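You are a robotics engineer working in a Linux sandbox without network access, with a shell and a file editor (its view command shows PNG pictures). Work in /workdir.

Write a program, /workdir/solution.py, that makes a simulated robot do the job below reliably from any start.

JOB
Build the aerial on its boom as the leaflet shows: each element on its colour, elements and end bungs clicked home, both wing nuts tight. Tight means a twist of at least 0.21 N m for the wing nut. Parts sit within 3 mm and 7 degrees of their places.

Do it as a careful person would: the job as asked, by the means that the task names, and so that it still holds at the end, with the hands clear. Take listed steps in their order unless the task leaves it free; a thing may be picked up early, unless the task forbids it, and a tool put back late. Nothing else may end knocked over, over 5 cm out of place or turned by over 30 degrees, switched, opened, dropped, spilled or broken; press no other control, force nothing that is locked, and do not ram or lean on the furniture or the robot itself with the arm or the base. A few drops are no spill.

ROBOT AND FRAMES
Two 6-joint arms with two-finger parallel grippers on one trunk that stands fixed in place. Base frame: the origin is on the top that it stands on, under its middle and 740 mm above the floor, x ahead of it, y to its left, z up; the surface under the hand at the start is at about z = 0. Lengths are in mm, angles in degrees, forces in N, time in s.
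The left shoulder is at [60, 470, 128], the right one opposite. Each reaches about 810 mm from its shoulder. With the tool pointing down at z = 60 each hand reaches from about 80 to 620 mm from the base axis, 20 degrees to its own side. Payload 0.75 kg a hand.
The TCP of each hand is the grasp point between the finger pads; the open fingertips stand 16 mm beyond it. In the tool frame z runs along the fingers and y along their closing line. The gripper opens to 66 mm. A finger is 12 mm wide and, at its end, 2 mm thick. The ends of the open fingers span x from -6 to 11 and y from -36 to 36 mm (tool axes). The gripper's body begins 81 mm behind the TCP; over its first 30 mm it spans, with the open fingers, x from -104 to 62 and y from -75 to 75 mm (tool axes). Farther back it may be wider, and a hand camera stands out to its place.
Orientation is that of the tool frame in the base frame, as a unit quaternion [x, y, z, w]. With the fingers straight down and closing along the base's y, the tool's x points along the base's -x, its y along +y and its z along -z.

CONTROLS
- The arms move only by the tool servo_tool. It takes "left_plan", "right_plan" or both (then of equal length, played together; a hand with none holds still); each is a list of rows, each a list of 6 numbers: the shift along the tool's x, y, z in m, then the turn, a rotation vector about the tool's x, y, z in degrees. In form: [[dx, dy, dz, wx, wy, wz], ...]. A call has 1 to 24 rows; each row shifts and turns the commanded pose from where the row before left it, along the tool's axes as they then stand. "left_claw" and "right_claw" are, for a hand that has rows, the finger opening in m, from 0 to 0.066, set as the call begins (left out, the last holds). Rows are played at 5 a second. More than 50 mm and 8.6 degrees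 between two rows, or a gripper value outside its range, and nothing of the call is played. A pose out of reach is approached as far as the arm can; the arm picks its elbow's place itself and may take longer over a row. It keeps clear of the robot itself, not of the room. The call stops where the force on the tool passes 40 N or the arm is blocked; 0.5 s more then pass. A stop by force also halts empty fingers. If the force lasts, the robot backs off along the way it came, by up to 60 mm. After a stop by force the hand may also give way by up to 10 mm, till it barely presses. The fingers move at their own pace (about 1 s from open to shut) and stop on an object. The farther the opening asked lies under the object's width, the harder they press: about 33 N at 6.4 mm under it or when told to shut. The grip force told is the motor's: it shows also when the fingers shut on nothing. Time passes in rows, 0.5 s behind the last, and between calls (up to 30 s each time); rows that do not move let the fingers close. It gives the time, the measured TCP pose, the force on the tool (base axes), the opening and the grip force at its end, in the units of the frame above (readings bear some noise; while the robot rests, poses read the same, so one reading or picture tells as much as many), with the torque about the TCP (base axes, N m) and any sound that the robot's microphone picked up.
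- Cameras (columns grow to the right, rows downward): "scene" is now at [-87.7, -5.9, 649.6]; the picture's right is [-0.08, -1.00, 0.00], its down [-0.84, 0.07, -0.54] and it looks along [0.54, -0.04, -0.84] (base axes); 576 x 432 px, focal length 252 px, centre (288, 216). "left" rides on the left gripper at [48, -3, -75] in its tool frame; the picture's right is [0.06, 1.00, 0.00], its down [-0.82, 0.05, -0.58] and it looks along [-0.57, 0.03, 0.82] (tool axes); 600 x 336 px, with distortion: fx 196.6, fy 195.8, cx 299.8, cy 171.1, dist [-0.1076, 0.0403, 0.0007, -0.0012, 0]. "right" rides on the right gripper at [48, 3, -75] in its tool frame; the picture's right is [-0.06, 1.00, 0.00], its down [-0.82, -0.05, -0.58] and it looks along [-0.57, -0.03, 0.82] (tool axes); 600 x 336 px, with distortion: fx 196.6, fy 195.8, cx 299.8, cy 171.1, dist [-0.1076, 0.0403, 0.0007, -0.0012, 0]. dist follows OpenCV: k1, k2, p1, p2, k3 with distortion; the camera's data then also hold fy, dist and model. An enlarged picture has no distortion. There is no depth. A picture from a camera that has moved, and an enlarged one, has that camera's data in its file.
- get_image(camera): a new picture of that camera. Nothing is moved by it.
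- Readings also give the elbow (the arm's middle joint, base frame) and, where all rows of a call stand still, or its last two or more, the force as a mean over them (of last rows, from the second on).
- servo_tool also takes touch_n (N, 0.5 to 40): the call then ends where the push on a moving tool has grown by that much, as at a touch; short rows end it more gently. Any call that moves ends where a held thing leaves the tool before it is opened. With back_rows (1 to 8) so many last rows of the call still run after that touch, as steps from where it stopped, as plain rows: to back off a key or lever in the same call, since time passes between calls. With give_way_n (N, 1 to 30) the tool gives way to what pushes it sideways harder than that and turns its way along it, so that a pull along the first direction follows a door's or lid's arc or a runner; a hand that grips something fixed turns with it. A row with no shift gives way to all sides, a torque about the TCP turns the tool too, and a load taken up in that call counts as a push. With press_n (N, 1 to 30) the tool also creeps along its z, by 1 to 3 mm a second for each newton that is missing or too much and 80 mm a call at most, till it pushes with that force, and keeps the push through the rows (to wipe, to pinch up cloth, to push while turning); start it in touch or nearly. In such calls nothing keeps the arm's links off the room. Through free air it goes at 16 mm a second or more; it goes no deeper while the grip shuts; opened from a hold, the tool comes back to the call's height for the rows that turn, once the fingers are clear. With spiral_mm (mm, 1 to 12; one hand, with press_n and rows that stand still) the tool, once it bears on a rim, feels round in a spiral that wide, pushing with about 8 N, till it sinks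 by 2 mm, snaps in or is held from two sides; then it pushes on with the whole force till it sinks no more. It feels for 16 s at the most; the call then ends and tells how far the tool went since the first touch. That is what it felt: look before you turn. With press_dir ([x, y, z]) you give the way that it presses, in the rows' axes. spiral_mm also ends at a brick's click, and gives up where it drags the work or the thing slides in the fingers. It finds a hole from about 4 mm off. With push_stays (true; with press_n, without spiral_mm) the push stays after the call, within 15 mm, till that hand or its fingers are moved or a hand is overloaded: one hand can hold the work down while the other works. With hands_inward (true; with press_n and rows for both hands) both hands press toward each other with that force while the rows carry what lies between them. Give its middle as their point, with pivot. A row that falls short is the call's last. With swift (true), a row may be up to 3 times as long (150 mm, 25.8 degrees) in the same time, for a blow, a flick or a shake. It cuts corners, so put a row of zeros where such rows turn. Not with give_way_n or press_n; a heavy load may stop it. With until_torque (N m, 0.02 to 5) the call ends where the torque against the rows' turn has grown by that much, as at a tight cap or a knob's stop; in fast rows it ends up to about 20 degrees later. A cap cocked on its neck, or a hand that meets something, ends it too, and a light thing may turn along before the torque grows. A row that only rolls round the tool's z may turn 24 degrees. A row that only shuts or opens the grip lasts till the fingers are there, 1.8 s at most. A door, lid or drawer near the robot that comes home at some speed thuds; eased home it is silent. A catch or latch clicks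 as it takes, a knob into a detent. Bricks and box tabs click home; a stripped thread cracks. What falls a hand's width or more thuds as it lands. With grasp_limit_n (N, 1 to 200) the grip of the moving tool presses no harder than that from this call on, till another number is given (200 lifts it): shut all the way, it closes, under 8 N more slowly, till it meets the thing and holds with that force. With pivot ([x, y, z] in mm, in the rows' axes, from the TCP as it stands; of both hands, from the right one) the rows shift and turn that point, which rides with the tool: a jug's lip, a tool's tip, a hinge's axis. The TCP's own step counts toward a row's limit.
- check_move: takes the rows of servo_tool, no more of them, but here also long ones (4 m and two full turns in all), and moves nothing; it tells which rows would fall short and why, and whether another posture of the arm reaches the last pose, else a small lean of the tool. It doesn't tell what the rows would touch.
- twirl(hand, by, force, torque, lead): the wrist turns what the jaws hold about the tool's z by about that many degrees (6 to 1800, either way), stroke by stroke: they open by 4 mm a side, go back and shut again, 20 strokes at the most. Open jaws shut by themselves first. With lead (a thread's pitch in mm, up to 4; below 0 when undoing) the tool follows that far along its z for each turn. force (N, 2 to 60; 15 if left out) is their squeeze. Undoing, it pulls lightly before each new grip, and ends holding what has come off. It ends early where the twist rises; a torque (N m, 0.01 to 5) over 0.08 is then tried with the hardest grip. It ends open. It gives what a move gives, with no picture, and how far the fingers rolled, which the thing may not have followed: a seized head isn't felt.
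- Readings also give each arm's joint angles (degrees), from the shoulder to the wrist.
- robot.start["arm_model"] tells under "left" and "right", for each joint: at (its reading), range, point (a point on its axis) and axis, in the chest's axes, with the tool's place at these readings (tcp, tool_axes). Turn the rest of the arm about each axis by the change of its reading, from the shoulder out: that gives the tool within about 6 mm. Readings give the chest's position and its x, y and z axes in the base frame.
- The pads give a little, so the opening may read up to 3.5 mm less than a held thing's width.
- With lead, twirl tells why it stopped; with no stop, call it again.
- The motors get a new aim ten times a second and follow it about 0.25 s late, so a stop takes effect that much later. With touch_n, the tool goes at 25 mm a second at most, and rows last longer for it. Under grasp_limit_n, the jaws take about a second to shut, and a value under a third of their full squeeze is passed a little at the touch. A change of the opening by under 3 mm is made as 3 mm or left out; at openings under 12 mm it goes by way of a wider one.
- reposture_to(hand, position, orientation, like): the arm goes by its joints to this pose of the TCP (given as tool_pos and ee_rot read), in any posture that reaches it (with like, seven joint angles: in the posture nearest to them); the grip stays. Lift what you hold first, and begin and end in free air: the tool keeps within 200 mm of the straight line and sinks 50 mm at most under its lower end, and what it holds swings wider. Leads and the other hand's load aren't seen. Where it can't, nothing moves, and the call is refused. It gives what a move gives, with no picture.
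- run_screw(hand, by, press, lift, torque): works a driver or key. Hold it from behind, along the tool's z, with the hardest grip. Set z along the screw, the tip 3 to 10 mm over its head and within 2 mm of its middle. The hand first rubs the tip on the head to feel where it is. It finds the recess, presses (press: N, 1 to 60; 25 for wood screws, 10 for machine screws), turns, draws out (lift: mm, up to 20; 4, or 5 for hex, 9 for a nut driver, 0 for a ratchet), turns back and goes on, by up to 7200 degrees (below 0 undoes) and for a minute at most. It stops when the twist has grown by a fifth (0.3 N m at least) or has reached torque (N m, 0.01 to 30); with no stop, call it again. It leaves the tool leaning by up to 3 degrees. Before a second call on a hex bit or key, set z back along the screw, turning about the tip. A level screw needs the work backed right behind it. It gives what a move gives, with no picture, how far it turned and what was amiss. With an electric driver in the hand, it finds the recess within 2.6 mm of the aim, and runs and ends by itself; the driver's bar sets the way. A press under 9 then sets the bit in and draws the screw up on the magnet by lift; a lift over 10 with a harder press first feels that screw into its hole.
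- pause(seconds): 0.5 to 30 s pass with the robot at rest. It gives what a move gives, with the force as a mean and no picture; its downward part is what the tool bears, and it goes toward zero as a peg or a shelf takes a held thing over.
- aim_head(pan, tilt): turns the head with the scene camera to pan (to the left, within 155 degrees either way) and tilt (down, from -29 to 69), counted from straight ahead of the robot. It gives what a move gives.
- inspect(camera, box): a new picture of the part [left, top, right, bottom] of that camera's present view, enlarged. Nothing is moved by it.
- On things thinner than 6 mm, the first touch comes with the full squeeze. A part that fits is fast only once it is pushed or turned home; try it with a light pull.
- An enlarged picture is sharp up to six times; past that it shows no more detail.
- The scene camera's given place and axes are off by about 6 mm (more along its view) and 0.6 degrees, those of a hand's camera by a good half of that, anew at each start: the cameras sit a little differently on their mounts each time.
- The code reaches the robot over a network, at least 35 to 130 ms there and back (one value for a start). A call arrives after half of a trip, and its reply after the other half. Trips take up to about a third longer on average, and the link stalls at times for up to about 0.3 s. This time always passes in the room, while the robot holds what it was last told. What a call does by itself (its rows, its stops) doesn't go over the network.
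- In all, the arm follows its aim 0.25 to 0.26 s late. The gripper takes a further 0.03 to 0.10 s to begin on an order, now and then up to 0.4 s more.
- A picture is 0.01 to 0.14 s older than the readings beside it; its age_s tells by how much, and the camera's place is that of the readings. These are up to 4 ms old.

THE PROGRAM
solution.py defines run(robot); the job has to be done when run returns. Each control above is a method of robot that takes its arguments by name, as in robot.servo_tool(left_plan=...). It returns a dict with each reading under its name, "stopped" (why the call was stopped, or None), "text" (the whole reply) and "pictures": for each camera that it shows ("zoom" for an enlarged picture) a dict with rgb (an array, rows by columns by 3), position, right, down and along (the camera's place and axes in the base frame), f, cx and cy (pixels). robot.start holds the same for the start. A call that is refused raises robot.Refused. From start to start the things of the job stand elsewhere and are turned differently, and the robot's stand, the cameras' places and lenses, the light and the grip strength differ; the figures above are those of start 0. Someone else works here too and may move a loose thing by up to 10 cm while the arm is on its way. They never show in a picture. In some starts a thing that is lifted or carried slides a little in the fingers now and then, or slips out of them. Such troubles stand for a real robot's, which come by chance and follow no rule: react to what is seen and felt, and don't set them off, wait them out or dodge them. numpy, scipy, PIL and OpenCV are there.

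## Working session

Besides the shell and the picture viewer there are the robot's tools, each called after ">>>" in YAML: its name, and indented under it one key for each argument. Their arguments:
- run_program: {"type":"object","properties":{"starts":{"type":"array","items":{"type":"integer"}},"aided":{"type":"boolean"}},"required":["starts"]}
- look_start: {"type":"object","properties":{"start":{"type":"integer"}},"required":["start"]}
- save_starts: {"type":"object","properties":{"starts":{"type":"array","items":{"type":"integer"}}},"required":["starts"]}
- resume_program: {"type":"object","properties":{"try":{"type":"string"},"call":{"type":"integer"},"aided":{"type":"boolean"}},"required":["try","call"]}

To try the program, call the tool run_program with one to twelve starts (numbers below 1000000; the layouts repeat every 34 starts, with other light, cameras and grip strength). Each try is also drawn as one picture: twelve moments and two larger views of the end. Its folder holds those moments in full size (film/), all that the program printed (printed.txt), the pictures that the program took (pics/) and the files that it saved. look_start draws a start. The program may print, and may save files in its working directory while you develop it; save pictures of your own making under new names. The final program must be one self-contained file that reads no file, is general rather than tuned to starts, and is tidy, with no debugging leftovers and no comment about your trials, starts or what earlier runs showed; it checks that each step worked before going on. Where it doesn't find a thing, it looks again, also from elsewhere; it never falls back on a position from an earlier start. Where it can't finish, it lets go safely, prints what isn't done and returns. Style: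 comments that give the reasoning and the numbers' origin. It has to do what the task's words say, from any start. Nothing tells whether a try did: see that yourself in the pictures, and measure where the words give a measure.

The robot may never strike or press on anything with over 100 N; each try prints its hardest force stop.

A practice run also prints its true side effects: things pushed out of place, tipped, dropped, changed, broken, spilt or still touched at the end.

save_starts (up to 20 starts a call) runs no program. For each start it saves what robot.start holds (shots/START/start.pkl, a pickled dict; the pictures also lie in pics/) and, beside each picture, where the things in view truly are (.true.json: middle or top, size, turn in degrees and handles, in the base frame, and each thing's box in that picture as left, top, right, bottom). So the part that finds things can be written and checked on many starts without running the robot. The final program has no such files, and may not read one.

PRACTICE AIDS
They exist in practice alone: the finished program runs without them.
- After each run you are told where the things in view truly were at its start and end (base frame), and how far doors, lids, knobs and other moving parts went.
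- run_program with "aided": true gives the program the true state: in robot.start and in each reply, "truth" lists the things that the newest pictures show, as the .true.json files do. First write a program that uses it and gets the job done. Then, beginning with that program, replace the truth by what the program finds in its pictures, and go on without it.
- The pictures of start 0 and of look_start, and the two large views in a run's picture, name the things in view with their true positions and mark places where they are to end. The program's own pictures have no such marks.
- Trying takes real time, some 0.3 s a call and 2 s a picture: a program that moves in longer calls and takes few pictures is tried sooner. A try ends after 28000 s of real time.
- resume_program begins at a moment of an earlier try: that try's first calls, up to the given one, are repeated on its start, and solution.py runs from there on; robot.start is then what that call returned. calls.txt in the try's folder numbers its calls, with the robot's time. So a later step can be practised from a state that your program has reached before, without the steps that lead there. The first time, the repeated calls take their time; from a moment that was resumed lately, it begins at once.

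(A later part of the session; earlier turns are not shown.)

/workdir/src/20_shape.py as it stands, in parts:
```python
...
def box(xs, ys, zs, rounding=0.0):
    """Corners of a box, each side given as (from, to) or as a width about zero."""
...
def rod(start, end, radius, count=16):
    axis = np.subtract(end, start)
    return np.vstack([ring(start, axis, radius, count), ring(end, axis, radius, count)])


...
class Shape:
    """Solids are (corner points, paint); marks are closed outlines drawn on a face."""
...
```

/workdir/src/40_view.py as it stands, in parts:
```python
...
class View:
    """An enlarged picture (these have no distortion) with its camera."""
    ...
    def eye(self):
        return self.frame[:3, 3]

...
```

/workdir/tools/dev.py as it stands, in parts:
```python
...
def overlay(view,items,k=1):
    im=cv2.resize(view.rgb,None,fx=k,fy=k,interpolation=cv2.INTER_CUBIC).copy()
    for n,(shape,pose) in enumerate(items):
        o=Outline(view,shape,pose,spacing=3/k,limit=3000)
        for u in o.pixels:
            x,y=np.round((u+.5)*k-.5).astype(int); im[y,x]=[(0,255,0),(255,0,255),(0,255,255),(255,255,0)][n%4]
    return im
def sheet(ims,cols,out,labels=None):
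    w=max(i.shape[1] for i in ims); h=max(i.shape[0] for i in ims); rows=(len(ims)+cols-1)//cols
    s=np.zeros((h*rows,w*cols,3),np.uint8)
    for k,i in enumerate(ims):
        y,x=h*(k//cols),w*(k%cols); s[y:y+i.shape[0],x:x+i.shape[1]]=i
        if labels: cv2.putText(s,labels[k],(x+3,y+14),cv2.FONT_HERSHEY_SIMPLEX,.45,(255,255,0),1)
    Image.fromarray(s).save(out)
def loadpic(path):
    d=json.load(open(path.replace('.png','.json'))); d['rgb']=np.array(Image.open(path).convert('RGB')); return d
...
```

```bash
cd /workdir && cat src/70_bench.py src/80_fit.py
```

```text
# ---------------------------------------------------------------------------------------------
# The bench: what lies where, and how a hand looks at, takes and carries it
# ---------------------------------------------------------------------------------------------

def leverage(offset):
    """Turns a small step of a body at one point into its step at a point `offset` from there."""
    lever = np.eye(6)
    lever[:3, 3:] = -np.radians(np.cross(np.eye(3), offset))
    return lever


def local_spread(pose, deviations):
    """Six deviations along and about a pose's own axes, as a covariance in base axes."""
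    axes = np.kron(np.eye(2), pose[:3, :3])
    return axes @ np.diag(np.square(deviations)) @ axes.T


class Bench:
    def __init__(self, robot):
        self.robot, self.things = robot, all_things()
        self.arms, self.head = [Arm(robot, side) for side in ("left", "right")], Head(robot)
        self.parts = [thing for thing in self.things.values() if thing.home]
        self.boom, self.cradle = self.things["boom"], self.things["cradle"]
        self.stand = Shape([(solid, "") for solid in self.boom.shape.solids + self.cradle.shape.solids])

    def obstacles(self, *but, **options):
        but += tuple(arm.held for arm in self.arms)
        return Obstacles([thing for thing in self.things.values() if thing not in but], **options)

    def other(self, arm):
        return self.arms[arm is self.arms[0]]

    # --- moving about ---

    def way_to(self, arm, goal, margins=(18, 10, 4), opening=0):
        """Joint angles that go up, over and down to `goal`, no higher than they must: what slips
        then falls less. Near the leaflet, the turning is done nearer to the robot."""
        obstacles, start = self.obstacles(), arm.pose
        opening = max(arm.opening, opening)

        def over(pose, height):
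            """The pose at a height, drawn toward the shoulder if it is out of reach there."""
            inward = (arm.shoulder - pose)[:3, 3] * (1, 1, 0)
            for share in np.arange(0, 0.3, 0.02):
                via = raised(shift(*share * inward) @ pose, max(0, height - pose[2, 3]))
                if leeway(arm.joints_for(via)) > -2:
                    break
            return via

        def free(path, margin):
            if leeway(np.array(path)).min() < -4:
                return False
            halfway = [(a + b) / 2 for a, b in zip(path, path[1:])]
            for tool in map(arm.pose_at, path + halfway):
                if not (obstacles.arm_clear(arm, tool, opening, margin, margin, strict=False)
                        and (arm.held is None
                             or obstacles.clear(arm.held.shape, tool @ arm.grip, margin, margin))):
                    return False
            return True

        for margin, back, height in itertools.product(margins, (0, 70, 140), range(60, 341, 35)):
            stops = [over(pose, height) for pose in (start, shift(-back) @ start,
                                                     shift(-back) @ goal, goal)]
            ends = arm.joints_for(np.array(stops))
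            if np.isfinite(ends).all():
                across = [ends[0]] + [joints for a, b in zip(ends, ends[1:]) if (a != b).any()
                                      for joints in arm.sweep(a, b)]
                rise, fall = arm.line(start, stops[0]), arm.line(stops[-1], goal)
                if free(across, margin) and free(rise[1:] + [ends[0]], 0.5) and free(fall, 0.5):
                    return rise + across[1:] + fall
        return None

    def travel(self, arm, goal, **options):
        path = self.way_to(arm, goal, opening=options.get("opening", 0))
        if path is None:
            raise Trouble("no clear way for the %s hand" % arm.side)
        arm.run_path(path, **options)

    def park(self, arm):
        """Out of the other arm's way and of the scene camera's view."""
        parked = shift(250, 470 * arm.sign, 300) @ DOWN
        if apart(arm.pose, parked)[0] > 40:
            self.travel(arm, parked)

    def call_on(self, arm):
        self.park(self.other(arm))
        arm.note(self.robot.pause(seconds=0.5))

    # --- looking with a hand ---

    def hide_behind(self, view, arm, *but):
        """Tells a view what may stand in front of the things it is to find."""
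        view.blockers = [(Shape(finger_solids(arm.opening)), view.tool, 1.5)]
        for thing in self.things.values():
            pose = view.tool @ arm.grip if thing is arm.held else thing.pose
            if thing not in but and pose is not None:
                distance = thing.shape.distance(carry(inv(pose), [view.eye, view.tool[:3, 3]]))
                if distance.min() < 150:
                    view.blockers.append((thing.shape, pose, 1.5 if thing.seat is None else 0.5))

    def calibrate(self, arm):
        """Finds the arm's errors from views of the boom, which stays the frame of reference.

        One wrist joint is usually off by 3 to 5 degrees and the shoulder by up to 10 mm; once
        these are known, the readings hold to about 1 mm and 0.3 degrees."""
        stiffness = np.diag(1 / np.square([1, 1, 1, 3, 3, 3, 9, 9, 4, .4, .4, .1, 1, 1, 1, .3, .3, .3]))
        stand = self.stand

        def rates(joints):
            pose = arm.pose_at(joints)
            return np.array([gap(pose, arm.pose_at(joints, arm.errors + 0.01 * step)) / 0.01
                             for step in np.eye(18)]).T

        def measure(view, search):
            """The tool's true pose as this view tells it, and the weight of that."""
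            view.tool = arm.pose_at(view.joints)
            view.frame = view.tool @ arm.mount
            self.hide_behind(view, arm, self.boom, self.cradle)
            about = shift(*view.tool[:3, 3])
            if search:
                fit = locate([view], stand, [about @ turn(z=yaw) @ inv(about) @ self.boom.pose
                                             for yaw in np.arange(-6, 6.1, 1.5)],
                             20, (10, 10, 10, 3, 3, 3))
            else:
                fit = refine([view], stand, self.boom.pose, self.boom.pose, (4, 4, 4, 1, 1, 1))
            if not search: debug_view(view, [(stand, fit.pose)], 'calib %.2f' % fit.support) #DBG
            lever = leverage(carry(fit.pose, stand.middle) - about[:3, 3])
            scatter = np.linalg.inv(lever.T @ fit.weight @ lever + 1e-6 * np.eye(6))
            weight = np.linalg.inv(scatter + np.diag([.4, .4, .4, .15, .15, .15]) ** 2)
            return view.joints, self.boom.pose @ inv(fit.pose) @ view.tool, weight * (fit.support > 0.4)

        def solve(sightings):
            for round_ in range(6):
                normal, pull = stiffness.copy(), -stiffness @ arm.errors
                for joints, tool, weight in sightings:
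                    miss, rate = gap(arm.pose_at(joints), tool), rates(joints)
                    weight = weight / (1 + (round_ > 0) * miss @ weight @ miss / 15)
                    normal += rate.T @ weight @ rate
                    pull += rate.T @ weight @ miss
                arm.errors = arm.errors + np.linalg.solve(normal, pull)

        self.call_on(arm)
        obstacles, stations = self.obstacles(), []
        for x, yaw, lean in itertools.product(range(-220, 221, 55), range(0, 360, 45), (0, 35, -35)):
            tool = self.boom.pose @ shift(x, 0, BOOM_TOP) @ turn(z=yaw) @ DOWN @ turn(y=lean)
            tool = tool @ shift(-15, 0, -85)
            joints = arm.joints_for(tool)
            if leeway(joints) > 8 and obstacles.arm_clear(arm, tool, 66, 25, 70):
                stations.append((tool, rates(joints) / np.array([[1, 1, 1, .3, .3, .3]]).T))
        known, views, sightings = stiffness.copy(), [], []
        for count in range(7):
            # Each next station is the one that tells most about what is still unknown.
            stations.sort(key=lambda s: -np.linalg.slogdet(known + s[1].T @ s[1])[1])
            for tool, rate in stations:
                path = self.way_to(arm, tool, margins=(22,))
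                if path is not None:
                    break
            else:
                raise Trouble("the %s hand can't get over the boom" % arm.side)
            known += rate.T @ rate
            arm.run_path(path)
            if count == 0:
                arm.calibrate_mount()
            views.append(arm.picture([130, 10, 470, 200]))
            sightings.append(measure(views[-1], True))
            solve(sightings)
        sightings = [measure(view, False) for view in views]
        solve(sightings)
        print('calib', arm.side, arm.errors, [gap(arm.pose_at(j), t).round(1) for j, t, w in sightings], [bool(w.any()) for j,t,w in sightings]) #DBG
        if sum(weight.any() for _, _, weight in sightings) < 4:
            raise Trouble("the %s hand can't make out the boom" % arm.side)

    def spot(self, arm, part, reach=12.0):
        """Finds a part on the table in this hand's picture and keeps its pose; False if it can't."""
        low, high = np.maximum(part.shape.low, -45), np.minimum(part.shape.high, 90)
        view = arm.picture_of(carry(part.pose, box(*zip(low - reach, high + reach))))
        self.hide_behind(view, arm, part)
        fit = locate([view], part.shape, [part.pose], reach, part.kind.resting_spread)
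        if fit.support < 0.42:
            other = recognise(view, part, carry(part.pose, part.kind.core.mean(0)), reach)
            fit = other if other.support > 1.2 * fit.support else fit
        debug_view(view, [(part.shape, fit.pose)], 'spot %s %.2f' % (part.name, fit.support)); print('  spot', part.name, round(fit.support, 2), gap(part.pose, part.kind.nearest(fit.pose, part.pose))) #DBG
        if fit.support > 0.33:
            part.pose = part.kind.nearest(fit.pose, part.pose)
        return fit.support > 0.33

    def check_grip(self, arm):
        """Finds the held part in the fingers. They centre and square it, but it may slide or
        swing between them, and a wing nut may rock every way."""
        part = arm.held
        if arm.opening < arm.width - 8 or arm.opening < 1.5:
            arm.held = None
            raise Trouble("the %s has slipped out" % part.name)
        view = arm.picture_of(carry(arm.pose, box(70, 70, (-25, 45))))
        self.hide_behind(view, arm, part)
        pose, tips = view.tool @ arm.grip, view.tool @ shift(*FINGERTIPS)
        rock = max(1.5, part.kind.roll / 2)
        spread = local_spread(view.tool, (3, 1, 3, rock, 4, rock))
        fit = refine([view], part.shape, pose, pose, spread, (20, 10, 5, 3))
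        swings = [sign * angle for sign in SIDES for angle in (6 * Y, 12 * Y, 20 * Y)]
        swings += [sign * part.kind.roll * axis for sign in SIDES for axis in (X, Z) if part.kind.roll]
        other = locate([view], part.shape, [pose] + [tips @ turn(*swing) @ inv(tips) @ pose
                                                     for swing in swings], 9, spread, keep=6)
        print('  grip', part.name, round(fit.support, 2), round(other.support, 2), gap(arm.grip, inv(view.tool) @ fit.pose), gap(arm.grip, inv(view.tool) @ other.pose), arm.opening) #DBG
        fit = other if other.support > 1.1 * fit.support else fit
        debug_view(view, [(part.shape, fit.pose)], 'grip %s %.2f' % (part.name, fit.support)) #DBG
        if fit.support > 0.3:
            arm.grip = inv(view.tool) @ fit.pose
        return fit.support > 0.3

    # --- taking and putting down ---

    def take(self, move, part):
        arm, hold = move.arm, move.hold
        part.pose, way = move.taken, hold.tool
        self.call_on(arm)
        self.travel(arm, part.pose @ way @ shift(z=-LOOK_BACK), opening=hold.width + PLAY)
        for back in (20, 0):
            if not self.spot(arm, part, 18 if back else 4):
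                part.pose = None
                raise Trouble("the %s is not where it was" % part.name)
            moved, turned = apart(move.taken, part.pose)
            if moved > 25 or turned > 12 + part.kind.roll:
                raise Trouble("the %s lies otherwise than it seemed" % part.name)
            goal = raised(part.pose @ way, headroom(part.pose @ way, arm.opening)) @ shift(z=-back)
            arm.move(goal, 8.0)
            arm.settle(goal, 1.5 if back else 0.8, 3.0 if back else 1.0)
        arm.open_to(hold.width - 3 if hold.use == "drag" else 0)
        print('  closed', arm.opening, hold.width, gap(goal, arm.pose)) #DBG
        if not hold.width - 5 < arm.opening < hold.width + 3:
            arm.open_to(hold.width + PLAY)
            arm.move(arm.pose @ shift(z=-LOOK_BACK))
            raise Trouble("the fingers missed the %s" % part.name)
        tool, obstacles = arm.pose, self.obstacles(part)
        arm.held, arm.grip, arm.width = part, inv(way), arm.opening
        ways = obstacles.ways_out(part, hold.use != "drag")
        way = obstacles.way_out(arm, tool, hold.width, itertools.islice(ways, 40))
        if way is None:
            self.let_go(arm)
            raise Trouble("the %s is hemmed in" % part.name)
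        arm.run_path([arm.joints_for(motion @ tool) for motion in way])
        if hold.use == "drag":
            self.let_go(arm)
        else:
            self.check_grip(arm)

    def let_go(self, arm, back=LOOK_BACK):
        part, arm.held = arm.held, None
        part.pose = arm.pose @ arm.grip
        arm.open_to(arm.opening + 10)
        arm.move(arm.pose @ shift(z=-back), 10.0)

    def put_down(self, arm, place):
        part = arm.held
        self.travel(arm, raised(place, 45) @ inv(arm.grip))
        self.check_grip(arm)
        tool = place @ inv(arm.grip)
        tool = raised(tool, max(1.0, headroom(tool, arm.opening + 10)))
        arm.move(tool, 8.0)
        arm.settle(tool, 2.0, 1.2)
        self.let_go(arm)
        part.pose = place
        self.spot(arm, part)


# ---------------------------------------------------------------------------------------------
# Fitting the parts to the boom, which lies loose in its cradle and slides along it at 1 N
# ---------------------------------------------------------------------------------------------

# Places tried for a hole that has 0.8 mm of play on its stud: the aim, then two rings round it.
PECKS = [np.zeros(3), *ring((0, 0, 0), UP, 1.2, 6), *ring((0, 0, 0), UP, 2.4, 12)]
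PUSHES = (4, 10, 15, 20, 24, 27, 30)        # N; push fits go home at 5 to about 25


def snapped(reply):
    return any(word in reply.get("heard", "") for word in ("snap", "click"))


class Fitter(Bench):

    def slide_boom(self, way):
        self.boom.pose = self.boom.pose @ shift(x=way)
        for part in self.things.values():
            if part.seat is not None:
                part.pose = self.boom.pose @ part.seat

    def see_boom(self, arm, point, reach=8):
        """The boom's pose as this hand sees it round a point of it, true to 0.3 mm there."""
        guess = self.boom.pose
        view = arm.picture_of(carry(guess, point + box(70 + 2 * reach, 50, (-20, 10))))
        self.hide_behind(view, arm, self.boom)
        lever = leverage(guess[:3, :3] @ (self.boom.shape.middle - point))
        spread = lever @ local_spread(guess, (3, 3, 1.5, 0.5, 0.4, 0.5)) @ lever.T
        starts = [guess @ shift(x=x) for x in range(-reach, reach + 1, 4)]
        fit = max((refine([view], self.boom.shape, start, start, spread, (16, 8, 4, 3))
                   for start in starts), key=lambda fit: fit.support)
        debug_view(view, [(self.boom.shape, fit.pose)], 'boom %.2f' % fit.support); print('  boom', round(fit.support, 2), carry(inv(guess) @ fit.pose, point) - point, gap(guess, fit.pose)[3:]) #DBG
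        if fit.support < 0.35:
            raise Trouble("the boom can't be made out")
        self.slide_boom((carry(inv(guess) @ fit.pose, point) - point)[0])
        return fit.pose

    def stations(self, part, seat, grip):
        """The tool's poses on the last of the way to a seat. A peg or stud is sighted from 32 mm
        to one side, where the part does not hide it and the camera looks nearly straight down."""
        tool = self.boom.pose @ seat @ inv(grip)
        if part.home.tip is None:
            inward = self.boom.pose[:3, :3] @ seat[:3, 2]
            return [shift(*-22 * inward + 6 * Z) @ tool, tool]
        over = raised(tool, part.home.tip + 9 - seat[2, 3])
        return [shift(*tool[:3, :2] @ (-32, 8) * (1, 1, 0)) @ over, over, tool]

    def seat_for(self, arm, part, grip, things):
        """The seat that this arm reaches most easily with this grip among `things`, or None."""
        things = [thing for thing in things if thing not in (part, self.boom, self.cradle)]
        tall = Obstacles(things, above=62)      # the fingers work over all that is lower
        loose = Obstacles([thing for thing in things if thing.seat is None])
        width, best, most = abs(carry(grip, part.shape.solids[0])[:, 1]).max() * 2, None, 3
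        for seat in part.home.seats:
            tools = self.stations(part, seat, grip)
            ease = min(leeway(arm.joints_for(np.array(tools))).min(), 30)
            if ease > most and tools[0][2, 2] < -0.85 and all(
                    tall.arm_clear(arm, tool, width + 10, 4) and loose.clear(part.shape, tool @ grip, 6)
                    for tool in tools):
                best, most = seat, ease
        if best is not None and part.home.tip is None:
            return best if self.boom_hold(self.other(arm), best[0, 3], things) else None
        return best

    def sight(self, arm, seat):
        """Carries the held part over its peg or stud; gives the seat's pose in the base frame."""
        part = arm.held
        self.travel(arm, self.stations(part, seat, arm.grip)[0])
        self.check_grip(arm)
        place = self.see_boom(arm, np.array([seat[0, 3], 0, part.home.tip])) @ seat
        arm.move(raised(place, part.home.tip + 9 - seat[2, 3]) @ inv(arm.grip), 8.0)
        return place

    def peck(self, arm, place, entry, depth):
        """Lowers the held part from just over where it meets the boom, `entry` above its place,
        till it has gone `depth` past that. Gives the place at which it did."""
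        for offset in PECKS:
            tool = shift(*offset) @ place @ inv(arm.grip)
            arm.move(raised(tool, entry + 3), 4.0)
            arm.settle(raised(tool, entry + 3), 0.45, 1.2)
            arm.move(raised(tool, entry - depth - 4), 2.0)
            print('  peck', offset, gap(tool, arm.pose), 'past entry', entry - gap(tool, arm.pose)[2], arm.reply[arm.side + '_wrist_force']) #DBG
            if arm.pose[2, 3] > tool[2, 3] + entry - depth:
                arm.push(raised(tool, entry - depth - 4), -3 * Z)
                ease(arm)
                print('   push', gap(tool, arm.pose)) #DBG
            if arm.pose[2, 3] < tool[2, 3] + entry - depth:
                return shift(*offset) @ place
        raise Trouble("the %s does not go on" % arm.held.name)

    def clip_on(self, arm, seat):
        """An element's legs meet the boom 9 mm over its seat and its peg 4 mm over it."""
        place = self.sight(arm, seat)
        tool = place @ inv(arm.grip)
        arm.move(raised(tool, 12), 4.0)
        arm.settle(raised(tool, 12), 0.5, 1.2)
        arm.move(tool, 2.0)
        for force in PUSHES:
            reply = arm.push(tool, -force * Z)
            print('  push', force, gap(tool, arm.pose), reply[arm.side + '_wrist_force'], reply.get('heard')) #DBG
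            if snapped(reply) or reply["stopped"]:
                break
        ease(arm)
        return snapped(reply)

    def slip_on(self, arm, seat):
        """Lowers a part over a stud, and presses it down with 4 N."""
        home = arm.held.home
        place = self.peck(arm, self.sight(arm, seat), home.tip - home.roof - seat[2, 3], 4)
        tool = place @ inv(arm.grip)
        arm.move(tool, 3.0)
        print('  down', gap(tool, arm.pose)) #DBG
        arm.push(tool, -4 * Z)
        print('  push', gap(tool, arm.pose)) #DBG
        down = arm.pose[2, 3] < tool[2, 3] + 3
        ease(arm)
        return down

    def boom_hold(self, arm, busy, things):
        """A hold on the boom from above, well away from the other hand's work at x = `busy`."""
        obstacles = Obstacles([thing for thing in things if thing not in (self.boom, self.cradle)])
        choice = [hold for x in (120, 150, 95, 30, 0, 180, -30)
                  for hold in holds((-np.sign(busy) * x, 0, 33), Y, -Z, 15, leans=(15, -15))]
        for hold in sorted(choice, key=lambda hold: hold.use == "free"):
            tool = self.boom.pose @ hold.tool
            if leeway(arm.joints_for(tool)) > 8 and obstacles.can_take(arm, tool, hold, 6):
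                return hold
        return None

    def hold_boom(self, arm, busy):
        hold = self.boom_hold(arm, busy, [thing for thing in self.things.values()
                                          if thing is not self.other(arm).held])
        if hold is None:
            raise Trouble("the %s hand can't get at the boom" % arm.side)
        self.travel(arm, self.boom.pose @ hold.tool @ shift(z=-30), opening=15 + PLAY)
        tool = self.see_boom(arm, carry(hold.tool, FINGERTIPS) + 12 * Z) @ hold.tool
        arm.move(tool, 8.0)
        arm.settle(tool, 0.5, 1.5)
        arm.open_to(0)
        if not 10 < arm.opening < 18:
            raise Trouble("the %s hand missed the boom" % arm.side)

    def plug_in(self, arm, seat):
        """The helper holds the boom against the push. The spigot is 10 mm long."""
        helper, inward = self.other(arm), self.boom.pose[:3, :3] @ seat[:3, 2]
        end = np.array([np.sign(seat[0, 3]) * BOOM_END, 0, BOOM_AXIS])
        self.travel(arm, self.stations(arm.held, seat, arm.grip)[0])
        self.hold_boom(helper, end[0])
        arm.note(helper.reply)
        self.check_grip(arm)
        for back in (20, 13):
            tool = self.see_boom(arm, end, 8 if back > 15 else 0) @ seat @ inv(arm.grip)
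            arm.move(shift(*-back * inward) @ tool, 4.0)
            arm.settle(shift(*-back * inward) @ tool, 0.5, 0.6)
        arm.move(shift(*-5 * inward) @ tool, 1.5)
        print('  in', gap(tool, arm.pose)) #DBG
        helper.note(arm.reply)
        brace = helper.pose
        for force in PUSHES:
            reply = strain({arm: arm.aim_for(tool, force * inward),
                            helper: helper.aim_for(brace, -force * inward - 2 * Z)})
            print('  push', force, gap(tool, arm.pose), gap(brace, helper.pose), reply[arm.side + '_wrist_force'], reply[helper.side + '_wrist_force'], reply.get('heard')) #DBG
            if snapped(reply) or reply["stopped"]:
                break
        ease(arm, helper)
        self.slide_boom(gap(brace, helper.pose)[:3] @ self.boom.pose[:3, 0])
        helper.open_to(15 + PLAY)
        helper.move(helper.pose @ shift(z=-LOOK_BACK), 10.0)
        arm.note(helper.reply)
        return snapped(reply)
```

```bash
cd /workdir && cat src/85_nuts.py src/90_job.py; cat exp/dbg.py exp/e13lib.py tools/x.sh tools/sv.sh tools/pl.sh tools/ed.py
```

```text
# ---------------------------------------------------------------------------------------------
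# Wing nuts: the fingertips, one each side of the boss, push the wings round like a fork
# ---------------------------------------------------------------------------------------------

FORK = 19.0             # the opening: 2.7 mm clear of the boss on each side
STROKE = 160.0          # the wrist rolls from this far one way to as far the other
# The twist grows by 0.009 N m a degree once the nut is down. The reading holds 0.03 N m of the
# wrist's friction and 0.04 of noise, so twice the 0.21 that is asked leaves no doubt.
SNUG, TIGHT = 0.12, 0.42


class Fork:
    """The poses of a hand that rolls about its fingers, round a nut on its stud.

    Beside the reflector's upright there is no room for that unless the hand leans away."""

    def __init__(self, arm, nut, lean):
        self.arm, self.nut, self.axis = arm, nut, turn(*lean) @ DOWN
        # The lowest corner of a fingertip, 12.5 mm out, stays 2.5 mm over the nut's foot.
        self.depth = 11 - 2.5 - 12.5 * np.sin(np.radians(np.linalg.norm(lean)))
        self.axis = self.axis @ turn(z=-arm.joints_for(self.pose(0))[5])

    def pose(self, roll, back=0.0):
        """`roll` is the wrist's angle. The hand's axis crosses the nut's at the wings' middle."""
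        return (shift(*carry(self.nut.pose, 11 * Z)) @ self.axis @ turn(z=roll)
                @ shift(z=self.depth - back) @ inv(shift(*FINGERTIPS)))

    def fits(self, obstacles):
        return all(obstacles.arm_clear(self.arm, self.pose(roll, back), FORK + 5, 2)
                   for roll in np.linspace(-STROKE, STROKE, 17) for back in (0, 25))

    def entry(self):
        """The first roll at which the fingers come down between the wings."""
        wings = (inv(self.pose(0)) @ self.nut.pose)[:2, 0]
        return (np.degrees(np.arctan2(wings[1], wings[0])) + 10 + STROKE) % 180 - STROKE

    def roll_to(self, end, back=0.0, step=6.0, **options):
        start = self.arm.joints[5]
        rolls = np.linspace(start, end, int(abs(end - start) / step) + 2)[1:]
        stopped = self.arm.follow([self.arm.joints_for(self.pose(roll, back)) for roll in rolls],
                                  **options)
        if stopped and "force" in stopped:
            raise Trouble(stopped)
        return stopped or ""

    def twist(self):
        reply = self.arm.note(self.arm.robot.pause(seconds=0.5))
        return abs(self.arm.pose[:3, 2] @ reply[self.arm.side + "_torque"])

    def squeeze_tight(self):
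        """A loose fork rides up over the wings at 0.3 N m; shut on the boss it does not."""
        self.arm.open_to(0)
        while self.arm.joints[5] < STROKE:
            before = self.arm.joints[5]
            self.roll_to(before + 6, step=3.0)
            print('   twist', self.arm.joints[5].round(), round(self.twist(), 2), self.arm.opening, self.arm.force, gap(self.pose(self.arm.joints[5]), self.arm.pose)) #DBG
            if self.twist() > TIGHT and self.twist() > TIGHT - 0.03:
                return True
            if self.arm.joints[5] < before + 1:
                break
        return False

    def withdraw(self):
        self.arm.open_to(FORK + 4)
        self.roll_to(self.arm.joints[5] - 12)
        self.arm.move(self.pose(self.arm.joints[5], 25), 8.0)


class Screwer(Fitter):

    def fork_for(self, nut):
        """The most upright fork that has room, by the nearer arm if it can."""
        obstacles = self.obstacles(nut, self.boom, above=nut.pose[2, 3] + 4)
        arms = sorted(self.arms, key=lambda arm: apart(arm.shoulder, nut.pose)[0])
        for lean, arm, bearing in itertools.product((0, 12, 16, 20, 25), arms, (0, 30, -30, 180)):
            about = (self.boom.pose @ turn(z=bearing))[:3, 1]
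            fork = Fork(arm, nut, -lean * about)
            if np.isfinite(fork.axis).all() and fork.fits(obstacles):
                print('  fork', arm.side, lean, bearing) #DBG
                return fork
        raise Trouble("no hand has room to turn the %s" % nut.name)

    def see_nut(self, arm, nut):
        """A nut on its stud shows how its wings stand, and where the boom has slid to."""
        view = arm.picture_of(carry(nut.pose, box(56, 56, (-5, 25))))
        self.hide_behind(view, arm, nut, self.boom)
        fit = locate([view], nut.shape, [nut.pose @ turn(z=yaw) for yaw in range(0, 180, 12)], 8,
                     (3, 3, 2, 0.5, 0.5, 8), keep=6)
        debug_view(view, [(nut.shape, fit.pose)], 'nut %.2f' % fit.support); print('  nut %.2f' % fit.support, carry(inv(self.boom.pose), fit.pose[:3, 3]), 'yaw %.0f' % np.degrees(np.arctan2(fit.pose[1, 0], fit.pose[0, 0]))) #DBG
        if fit.support < 0.3:
            raise Trouble("the %s is not to be seen on its stud" % nut.name)
        self.slide_boom((inv(self.boom.pose) @ fit.pose)[0, 3] - nut.seat[0, 3])
        nut.pose = fit.pose

    def tighten(self, nut):
        """Half a turn a stroke; a nut has about six turns to go."""
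        fork = self.fork_for(nut)
        arm = fork.arm
        self.call_on(arm)
        self.travel(arm, fork.pose(0, 45), opening=FORK + 4)
        arm.move(fork.pose(0, 25), 8.0)
        for _ in range(26):
            self.see_nut(arm, nut)
            entry = fork.entry()
            fork.roll_to(entry, 25, 7.5, opening=FORK)
            for back in (25, 0):
                arm.move(fork.pose(entry, back), 6.0)
                arm.settle(fork.pose(entry, back), 1.0, 1.2 + back / 10)
            snug = "torque" in fork.roll_to(min(entry + 235, STROKE), until_torque=SNUG)
            print('  stroke', round(entry), arm.joints[5].round(), snug, gap(fork.pose(arm.joints[5]), arm.pose)) #DBG
            tight = snug and fork.squeeze_tight()
            fork.withdraw()
            if tight:
                return self.see_nut(arm, nut)
        raise Trouble("the %s does not come tight" % nut.name)


# ---------------------------------------------------------------------------------------------
# The job: look, choose the next move, make it, and look again
# ---------------------------------------------------------------------------------------------

HEAD_AIMS = ((-8, 58), (15, 52), (-30, 52))     # the first takes in all that the arms reach
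ELBOW_ROOM = Kind(Shape([(rod((0, 0, 0), (0, 0, 30), 60), "")]), spacing=8.0)


class Builder(Screwer):

    # --- finding things ---

    def find_bench(self):
        for arm in self.arms:
            self.park(arm)
        for aim in HEAD_AIMS:
            self.head.aim(*aim)
            views = [self.head.picture_of(patch) for patch in PATCHES]
            self.boom.pose = self.cradle.pose = find_boom(self.head, views, self.stand)
            if self.boom.pose is not None:
                break
        else:
            raise Trouble("the boom is not to be found")
        leaflet = self.things["leaflet"]
        leaflet.pose = find_leaflet(self.head, leaflet)
        self.seek(self.head, views)
        for arm in self.arms:
            self.calibrate(arm)
        if self.missing():
            self.look_round()

    def missing(self):
        return [part for part in self.parts if part.pose is None]

    def seek(self, camera, views):
        search(camera, views, self.missing(), self.things.values())

    def survey(self):
        """Anything loose may have been moved meanwhile: what is gone is searched for."""
        for arm in self.arms:
            self.park(arm)
        views = [self.head.picture_of(patch) for patch in PATCHES]
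        lost = set(self.missing())
        for part in self.parts:
            if part.seat is None and part.pose is not None:
                for view in views:
                    view.blockers = [(thing.shape, thing.pose, 2.0) for thing in self.things.values()
                                     if thing is not part and thing.pose is not None]
                    view.blockers.append((ROBOT_FEET, np.eye(4), 0.0))
                share = painted_share(views, part, part.pose)
                if share is not None and share < 0.3:
                    print('  gone', part.name, share) #DBG
                    part.pose = None
        for view in views:
            view.blockers = [(ROBOT_FEET, np.eye(4), 0.0)]
        self.seek(self.head, views)
        if set(self.missing()) - lost:
            self.look_round()

    def look_round(self):
        """The hands look where the scene camera can't: behind the boom and the robot's feet."""
        behind = self.boom.pose[0, 3] - 10
        for x, y, yaw in ((behind, 110, 0), (260, 470, 180), (behind, 400, 0), (130, 130, 0)):
            for arm in self.arms[::-1]:
                tool = shift(x, y * arm.sign, 200) @ turn(z=yaw) @ DOWN
                tool = next((tool @ turn(z=roll) for roll in (0, 20, -20)
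                             if leeway(arm.joints_for(tool @ turn(z=roll))) > 0), None)
                if not self.missing() or tool is None:
                    continue
                self.call_on(arm)
                path = self.way_to(arm, tool)
                if path is not None:
                    arm.run_path(path, opening=66)
                    view = arm.picture([110, 0, 490, 213])
                    self.hide_behind(view, arm, *self.things.values())
                    self.seek(arm, [view])

    # --- choosing a move ---

    def built(self, parts):
        """Stand-ins for these parts as they will be once they are mounted."""
        ghosts = [Thing(part.name, part.kind) for part in parts if part.seat is None]
        for ghost in ghosts:
            ghost.seat = self.things[ghost.name].home.seats[0]
            ghost.pose = self.boom.pose @ ghost.seat
        return ghosts

    def trapped(self, part):
        """Whether the parts that come before this one would keep the hands from it."""
        ghosts = self.built(self.parts[:self.parts.index(part)])
        if Obstacles(ghosts).tree.query(part.middle)[0] > part.shape.radius + 120:
            return False
        fixed = [thing for thing in self.things.values() if thing.seat is not None or not thing.home]
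        route = Route(self.arms, part, Obstacles(fixed + ghosts), 6)
        return not any(route.liftable(*taking) for taking in route.takings()
                       if route.grips[taking[0]][1].use != "drag")

    def move_of(self, part, making_way_for=None, without=()):
        """The next move of a part toward its seat, or aside if it is making way for another."""
        things = [thing for thing in self.things.values() if thing is not part and thing not in without]
        later, among = None, things
        if making_way_for is not None:
            ghosts = self.built(self.parts[:self.parts.index(part)])
            among = [thing for thing in things if thing.seat is not None or not thing.home]
            later = Obstacles(things + ghosts + self.elbow_room(making_way_for))
        for margin in (5, 2):
            move = Route(self.arms, part, Obstacles(things), margin, later).next_move(
                self.boom.pose @ part.home.seats[0],
                lambda arm, grip: self.seat_for(arm, part, grip, among) is not None)
            if move is not None:
                return move
        return None

    @staticmethod
    def elbow_room(part):
        """A stand-in for the space that a hand needs round a part."""
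        room = Thing("room", ELBOW_ROOM)
        room.pose = shift(*part.middle[:2])
        return [room]

    def next_move(self, part, making_way_for=None, waiting=()):
        """Gives a part and its move: this part, or else the loose one that is in its way."""
        move = self.move_of(part, making_way_for)
        if move is not None:
            return part, move
        places = np.array([part.middle, carry(self.boom.pose @ part.home.seats[0], part.shape.middle)])
        others = [other for other in self.parts if other.seat is None and other.pose is not None
                  and other is not part]
        room = {other: other.shape.distance(carry(inv(other.pose), places)).min() for other in others}
        others = sorted((other for other in others if room[other] < part.shape.radius + 150), key=room.get)
        for count, other in enumerate(others):
            if other not in waiting and self.move_of(part, making_way_for, others[:count + 1]):
                return self.next_move(other, part, (*waiting, part))
        raise Trouble("no hand can get at the %s" % part.name)

    def choose(self, part):
        """Parts that would be trapped are put aside first, while they can still be reached."""
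        if part.home.tip is not None:
            for other in self.parts[self.parts.index(part) + 1:]:
                if other.pose is not None and self.trapped(other):
                    try:
                        return self.next_move(other, other)
                    except Trouble:
                        pass                # there may be room for it when more is mounted
        return self.next_move(part)

    # --- making it ---

    def mount(self, arm):
        part = arm.held
        seat = self.seat_for(arm, part, arm.grip, self.things.values())
        if seat is None:
            raise Trouble("the %s can't be mounted as it is held" % part.name)
        fitting = (self.plug_in if part.home.tip is None else
                   self.clip_on if "element" in part.name else self.slip_on)
        if not fitting(arm, seat):
            raise Trouble("the %s did not go home" % part.name)
        self.let_go(arm, 30)
        part.seat = seat
        self.slide_boom(0)
        self.check_seat(arm, part)

    def check_seat(self, arm, part):
        """Sees the part and the boom in the same picture, so that the arm's errors drop out."""
        x = np.clip(part.seat[0, 3], -BOOM_END, BOOM_END)
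        boom = self.see_boom(arm, np.array([x, 0, BOOM_TOP]), 4)
        view = arm.picture_of(carry(boom @ part.seat, box(80, 80, (-5, 25))))
        self.hide_behind(view, arm, part)
        pose = boom @ part.seat
        fit = locate([view], part.shape, [pose], 8, (3, 3, 3, 2, 2, 4))
        distance, angle = apart(pose, fit.pose)
        debug_view(view, [(part.shape, fit.pose)], 'seat %.2f' % fit.support); print('  seat', part.name, round(fit.support, 2), gap(part.seat, inv(boom) @ fit.pose)) #DBG

    def recover(self):
        """Draws the hands back from whatever they were at, and puts down what they hold."""
        ease(*self.arms)
        for arm in self.arms:
            arm.note(self.robot.pause(seconds=0.5))
            if arm.held is not None and (arm.opening < arm.width - 8 or arm.opening < 1.5):
                arm.held.pose, arm.held = None, None
            if arm.held is None and arm.pose[2, 3] < 130:
                arm.open_to(arm.opening + 8)
                arm.move(arm.pose @ shift(z=-30), 8.0)
        for arm in self.arms:
            part = arm.held
            if part is not None:
                part.pose = arm.pose @ arm.grip
                place = Route(self.arms, part, self.obstacles(), 2).place_for_held(arm)
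                if place is None:
                    raise Trouble("there is no room to put the %s down" % part.name)
                self.put_down(arm, place)

    def install(self, part):
        troubles = 0
        for _ in range(20):
            try:
                if part.seat is None:
                    self.survey()
                    if part.pose is None:
                        self.look_round()
                    if part.pose is None:
                        raise Trouble("the %s is not to be found" % part.name)
                    moved, move = self.choose(part)
                    print('MOVE', self.robot.n, moved.name, move.arm.side, [h is move.hold for h in moved.kind.holds].index(True), move.hold.use, moved.middle.round(), 'mount' if move.put is None else move.put[:2, 3].round()) #DBG
                    self.take(move, moved)
                    if move.put is not None:
                        if move.arm.held is not None:
                            self.put_down(move.arm, move.put)
                        continue
                    self.mount(move.arm)
                if "nut" in part.name:
                    self.tighten(part)
                return
            except Trouble as trouble:
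                print("Trying again:", trouble)
                troubles += 1
                self.recover()
                if troubles > 6:
                    break
        raise Trouble("the %s can't be fitted" % part.name)


def run(robot):
    robot = Spy(robot) #DBG
    builder, done = Builder(robot), []
    try:
        builder.find_bench()
        for part in builder.parts:
            save_state(builder, robot) #DBG
            builder.install(part)
            done.append(part)
    except (Trouble, robot.Refused) as trouble:
        print("Stopped:", trouble)
    for arm in builder.arms:
        builder.park(arm)
    left = [part.name for part in builder.parts if part not in done]
    print("Not done: " + ", ".join(left) if left else "The aerial is built.")

import os
np.set_printoptions(precision=2, suppress=True, linewidth=200)
_dbg=[0]
def debug_view(view,items,label):
    im=view.rgb.copy()
    for n,(shape,pose) in enumerate(items):
        for u in Outline(view,shape,pose,spacing=4,limit=1500).pixels:
            x,y=np.round(u).astype(int); im[y,x]=[(0,255,0),(255,0,255),(0,255,255),(255,255,0)][n%4]
    _dbg[0]+=1; cv2.putText(im,'%d %s'%(_dbg[0],label),(3,14),0,.5,(255,255,0),1)
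    cv2.imwrite('v%03d.jpg'%_dbg[0],im[...,::-1],[1,88]); print('[v%d]'%_dbg[0],end='')
    if KEEP_VIEWS: pickle.dump(dict(label=label,rgb=cv2.imencode('.png',view.rgb)[1],focal=view.focal,centre=view.centre,frame=view.frame,pose=items[0][1],blockers=[(s.solids,p,m) for s,p,m in view.blockers]),open('v%03d.pkl'%_dbg[0],'wb'))
KEEP_VIEWS=True
import pickle, re
class Spy:
    """logs every call"""
    KNOWN=('tool_pos','ee_rot','wrist_force','torque','gripper_width','gripper_force','joint angles','elbow','chest','head pan','time','text','pictures','stopped','truth','joints allow','mean force','stops so far')
    def __init__(s,robot):
        s._r=robot; s.start=robot.start; s.Refused=robot.Refused; s.n=0; s.f=open('log.txt','w'); s.loud=False; s.truth={}
    def __getattr__(s,name):
        fn=getattr(s._r,name)
        def call(**kw):
            r=fn(**kw); s.n+=1
            o={k:(len(v) if k.endswith('plan') else np.round(v,3).tolist() if isinstance(v,(float,list,tuple,np.ndarray)) else v) for k,v in kw.items()}
            line='#%d %s %s'%(s.n,name,o)
            sides=[h for h in('left','right') if h+'_plan' in kw or kw.get('hand')==h]
            for h in sides:
                line+=' t=%.0f p=%s q=%s F=%s T=%s w=%.1f g=%.0f'%(r['time'],np.array(r[h+'_tool_pos']),np.array(r[h+'_joint angles']),np.array(r.get(h+'_mean force',r[h+'_wrist_force'])),np.array(r[h+'_torque']),r[h+'_gripper_width'],r[h+'_gripper_force'])
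            extra={k:v for k,v in r.items() if not any(x in k for x in s.KNOWN) and k not in('age_s',)}
            if extra: line+=' EXTRA %s'%extra
            if r.get('stopped'): line+=' STOP '+r['stopped']
            told=[l for l in r['text'].split('\n') if not re.match(r'(time|left|right|chest|head pan|truth|stops so|stopped)',l.strip())] if name not in('inspect','get_image') else []
            told=[l for l in told if l.strip() and not re.match(r'\s*(played|all) ',l)]
            s.f.write(line+' | '+' / '.join(told)[:600]+'\n'); s.f.flush()
            if s.loud and name not in('inspect','get_image') or 'passed its limit' in (r.get('stopped') or ''): print('   ',line,'|',' / '.join(told)[:400])
            s.last=r
            return r
        return call
def best_way(arm,p,goal):
    return max(p.kind.alike,key=lambda w:min(leeway(arm.joints_for(raised(goal@w@inv(arm.grip),40))),30)-1000*((goal@w@inv(arm.grip))[2,2]>-.8))
def tell(robot,*names,cam='scene'):
    r=robot.get_image(camera=cam); tr=r['truth']; tr=tr['things'] if isinstance(tr,dict) else tr
    for t in tr:
        if any(n in t['name'] for n in names): print('   TRUTH',t['name'],t['centre'],t['yaw'],t.get('tilt'),{k:v for k,v in t.items() if k not in('name','centre','yaw','tilt','box','size')})
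def save_state(b,robot):
    pickle.dump(({k:(t.pose,t.seat) for k,t in b.things.items()},[{k:(v.name if k=='held' and v else v) for k,v in a.__dict__.items() if k!='robot'} for a in b.arms],robot.n),open('state%d.pkl'%robot.n,'wb')); print('STATE',robot.n)
def load_state(robot,path):
    T,A,robot.n=pickle.load(open(path,'rb')); things=all_things()
    for k,(p,s) in T.items(): things[k].pose,things[k].seat=p,s
    b=Screwer.__new__(Screwer); b.robot,b.things,b.boom,b.cradle=robot,things,things['boom'],things['cradle']; b.arms=[]
    r=robot.pause(seconds=.5)
    for d in A:
        a=Arm.__new__(Arm); a.__dict__.update(d); a.robot=robot; a.held=things.get(a.held); a.note(r); b.arms.append(a)
    return b
def do(b,robot,name,key=None):
    goals=goals_of(np.eye(4)); key=key or name
    p=b.things[name]; arm,hold=fetch(b,name,b.boom.pose@goals[key]); local=goals[key]@best_way(arm,p,b.boom.pose@goals[key])
    if 'bung' in name: print(b.plug_in(arm,[a for a in b.arms if a is not arm][0],local))
    elif 'element' in name: print(b.clip_on(arm,local))
    else: b.slip_on(arm,local,*{'dipole':(83,9),'block':(83,0),'cover':(83,19),'reflector':(60,9)}[name])
    b.let_go(arm); p.pose=b.boom.pose@local; b.spot(arm,p,4); p.seat=local; b.slide_boom(0); tell(robot,'boom',name.split()[0]); save_state(b,robot)
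#!/bin/bash
/workdir/tools/build.sh exp/dbg.py exp/truth.py exp/e9.py exp/e13lib.py "$@"
#!/bin/bash
cd /workdir; export OMP_NUM_THREADS=1 OPENBLAS_NUM_THREADS=1
(python3 exp/s1.py 0 1 2 3 4 5 6 7 8 9 > /tmp/o1.txt 2>&1 &  python3 exp/s1.py 10 11 12 13 14 15 16 17 18 19 > /tmp/o2.txt 2>&1; wait); cat /tmp/o1.txt /tmp/o2.txt
#!/bin/bash
cd /workdir; export OMP_NUM_THREADS=1 OPENBLAS_NUM_THREADS=1
(python3 exp/p2.py 0 1 2 3 4 5 6 7 8 9 > /tmp/o1.txt 2>&1 &  python3 exp/p2.py 10 11 12 13 14 15 16 17 18 19 > /tmp/o2.txt 2>&1; wait); cat /tmp/o1.txt /tmp/o2.txt
def edit(path,*pairs):
    path='/workdir/'+path; s=open(path).read()
    for a,b in zip(pairs[::2],pairs[1::2]):
        assert s.count(a)==1,(path,s.count(a),a)
        s=s.replace(a,b)
    open(path,'w').write(s)
def swap(path,start,end,new):
    path='/workdir/'+path; s=open(path).read(); assert s.count(start)==1,(s.count(start),start); a=s.index(start); b=len(s) if end is None else s.index(end,a+1)
    open(path,'w').write(s[:a]+new+s[b:])
```

```bash
cd /workdir && ls runs | tail -5 && ls runs/022_start7/pics | head -20 && cat tools/dev.py | head -60 && cat exp/truth.py && cat exp/off.py
```

```text
031_start19
032_start19
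033_start19
034_start19
035_start19
000_left.json
000_left.png
000_right.json
000_right.png
000_scene.json
000_scene.png
008_scene.json
008_scene.png
009_zoom.json
009_zoom.png
010_zoom.json
010_zoom.png
011_zoom.json
011_zoom.png
012_zoom.json
012_zoom.png
013_zoom.json
013_zoom.png
014_zoom.json
014_zoom.png
import glob, pickle, json, time, sys
for f in sorted(glob.glob('/workdir/src/*.py')): exec(compile(open(f).read(),f,'exec'))
np.set_printoptions(precision=2, suppress=True, linewidth=200)
from PIL import Image
def overlay(view,items,k=1):
    im=cv2.resize(view.rgb,None,fx=k,fy=k,interpolation=cv2.INTER_CUBIC).copy()
    for n,(shape,pose) in enumerate(items):
        o=Outline(view,shape,pose,spacing=3/k,limit=3000)
        for u in o.pixels:
            x,y=np.round((u+.5)*k-.5).astype(int); im[y,x]=[(0,255,0),(255,0,255),(0,255,255),(255,255,0)][n%4]
    return im
def sheet(ims,cols,out,labels=None):
    w=max(i.shape[1] for i in ims); h=max(i.shape[0] for i in ims); rows=(len(ims)+cols-1)//cols
    s=np.zeros((h*rows,w*cols,3),np.uint8)
    for k,i in enumerate(ims):
        y,x=h*(k//cols),w*(k%cols); s[y:y+i.shape[0],x:x+i.shape[1]]=i
        if labels: cv2.putText(s,labels[k],(x+3,y+14),cv2.FONT_HERSHEY_SIMPLEX,.45,(255,255,0),1)
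    Image.fromarray(s).save(out)
def loadpic(path):
    d=json.load(open(path.replace('.png','.json'))); d['rgb']=np.array(Image.open(path).convert('RGB')); return d
def tool_of(r,h):
    T=shift(*r[h+'_tool_pos']); T[:3,:3]=Rotation.from_quat(r[h+'_ee_rot']).as_matrix(); return T
def fit_shape(make,par,free,data,iters=4,reach=5):
    """data: list of [view,pose,prior,spread]; fits the free parameters with the poses."""
    for it in range(iters):
        shape=make(par); N=np.eye(len(free))*1/1.0**2; g=np.zeros(len(free)); sup=[]
        dV=[]
        for k in free:
            q=dict(par); q[k]+=1e-3; dV.append((make(q).corners-shape.corners)/1e-3)
        for d in data:
            view,pose,prior,spread=d
            pose,s,_=refine([view],shape,pose,pose,spread,(reach,3)); d[1]=pose; sup.append(s)
            o=Outline(view,shape,pose,spacing=2,limit=3000); off,w=o.edges_near(reach,1.0)
            wd=reach/2 if it<iters-2 else 1.2
            fits=w*np.exp(-.5*(off/wd)**2); pk=np.arange(len(o)),fits.argmax(1); r=off[pk]; w=fits[pk]/20
            cols=[]
            def col(P,e): return ((view.project(P)-o.pixels)*o.normals).sum(1)/e
            for j in range(6): cols.append(col(carry(nudge(pose,np.eye(6)[j]*1e-3),o.points),1e-3))
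            for D in dV:
                a,b=D[shape.ends[o.edge]].transpose(1,0,2); cols.append(col(carry(pose,o.points+1e-3*(a+o.share[:,None]*(b-a))),1e-3))
            J=np.array(cols).T; A=(J.T*w)@J; bb=(J.T*w)@r; A[:6,:6]+=np.diag(1/np.square(spread))
            K=np.linalg.solve(A[:6,:6],A[:6,6:]); N+=A[6:,6:]-A[6:,:6]@K; g+=bb[6:]-K.T@bb[:6]
        st=np.linalg.solve(N,g)
        for k,s in zip(free,st): par[k]+=s
    print({k:(round(float(par[k]),2),round(float(s),2)) for k,s in zip(free,np.sqrt(np.diag(np.linalg.inv(N))))},np.array(sup))
    return make(par)
def load_view(f):
    d=pickle.load(open(f,'rb')); v=View.__new__(View); v.rgb=cv2.imdecode(d['rgb'],1); v.size=np.array(v.rgb.shape[1::-1]); v.focal,v.centre,v.frame=d['focal'],d['centre'],d['frame']
    v.blockers=[(Shape([(s,'') for s in sol]),p,m) for sol,p,m in d['blockers']]; v.slopes={}; v.masks=None; v.label=d['label']; v.pose=d['pose']; return v
def views_of(pattern,word):
    return [load_view(f) for f in sorted(glob.glob(pattern)) if word in pickle.load(open(f,'rb'))['label']]

np.set_printoptions(precision=2, suppress=True, linewidth=200)
make_things=all_things
def truth_guesses(things,truth):
    """name -> candidate poses"""
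    G={}; n={'wing nut':0,'black end bung':0}
    for t in truth:
        nm=t['name']; at=shift(*t['centre'][:2]); yaw=t['yaw']
        if nm in n: n[nm]+=1; key=('first','second')[n[nm]-1]+(' nut' if 'nut' in nm else ' bung')
        else: key={'loop dipole':'dipole','brass matching block':'block','orange rain cover':'cover','three-rod reflector':'reflector','aerial boom':'boom'}.get(nm,nm)
        if key not in things: continue
        R=things[key].kind.rests
        if key=='boom': G['boom']=G['cradle']=[at@turn(z=yaw)]
        elif key=='leaflet': G[key]=[at@turn(z=yaw+90)]
        elif 'element' in key: G[key]=[at@turn(z=yaw+a)@R[1 if t['tilt']>45 else 0] for a in(0,180,90,270)]
        elif 'nut' in key: G[key]=[at@turn(z=yaw+a)@R[1 if t['tilt']>45 else 0] for a in(0,180,90,270)]
        elif 'bung' in key: G[key]=[at@turn(z=yaw)@R[0 if t['tilt']>135 else 1]]
        else: G[key]=[at@turn(z=yaw)@R[0]]
    return G
"""offline helpers: a bench without robot"""
exec(open('/workdir/tools/dev.py').read())
def debug_view(*a): pass
def fake_arm(side,errors=None):
    a=Arm.__new__(Arm); a.side=side; a.sign=1 if side=='left' else -1; a.shoulder=shift(60,470*a.sign,128.1); a.errors=np.zeros(18) if errors is None else errors
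    a.held=a.grip=None; a.opening=66; a.width=0; a.joints=a.joints_for(shift(250,470*a.sign,300)@DOWN); return a
def load_offline(path,cls):
    T,A,n=pickle.load(open(path,'rb'))[:3]; things=all_things()
    for k,(p,s) in T.items(): things[k].pose,things[k].seat=p,s
    b=cls.__new__(cls); b.things,b.boom,b.cradle=things,things['boom'],things['cradle']; b.arms=[]; b.parts=list(things.values())[:13]
    for d in A:
        a=Arm.__new__(Arm); a.__dict__.update(d); a.held=things.get(a.held); b.arms.append(a)
    return b
```

```bash
cd /workdir && cat > /tmp/feet.py <<'E'
exec(open('/workdir/tools/dev.py').read())
F=Shape([(rod((0, 0, 0), (0, 0, 30), 48), "black"),
                    (rod((0, 0, 0), (-60, 0, 400), 30), "black")]
                   + [(solid, "black") for y in (470, -470) for solid in (
                       rod((60, y, 0), (60, y, 10), 102), rod((60, y, 0), (60, y, 150), 68),
                       box((-150, 60), (y - 60, y + 60), (0, 80)))])
ims=[]
for f in ['008_scene','009_zoom','010_zoom','011_zoom']:
    v=View(loadpic('/workdir/runs/022_start7/pics/%s.png'%f))
    ims.append(overlay(v,[(F,np.eye(4))]))
sheet(ims,2,'/tmp/a.png')
E
python3 /tmp/feet.py
```

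```text
(no output)
```

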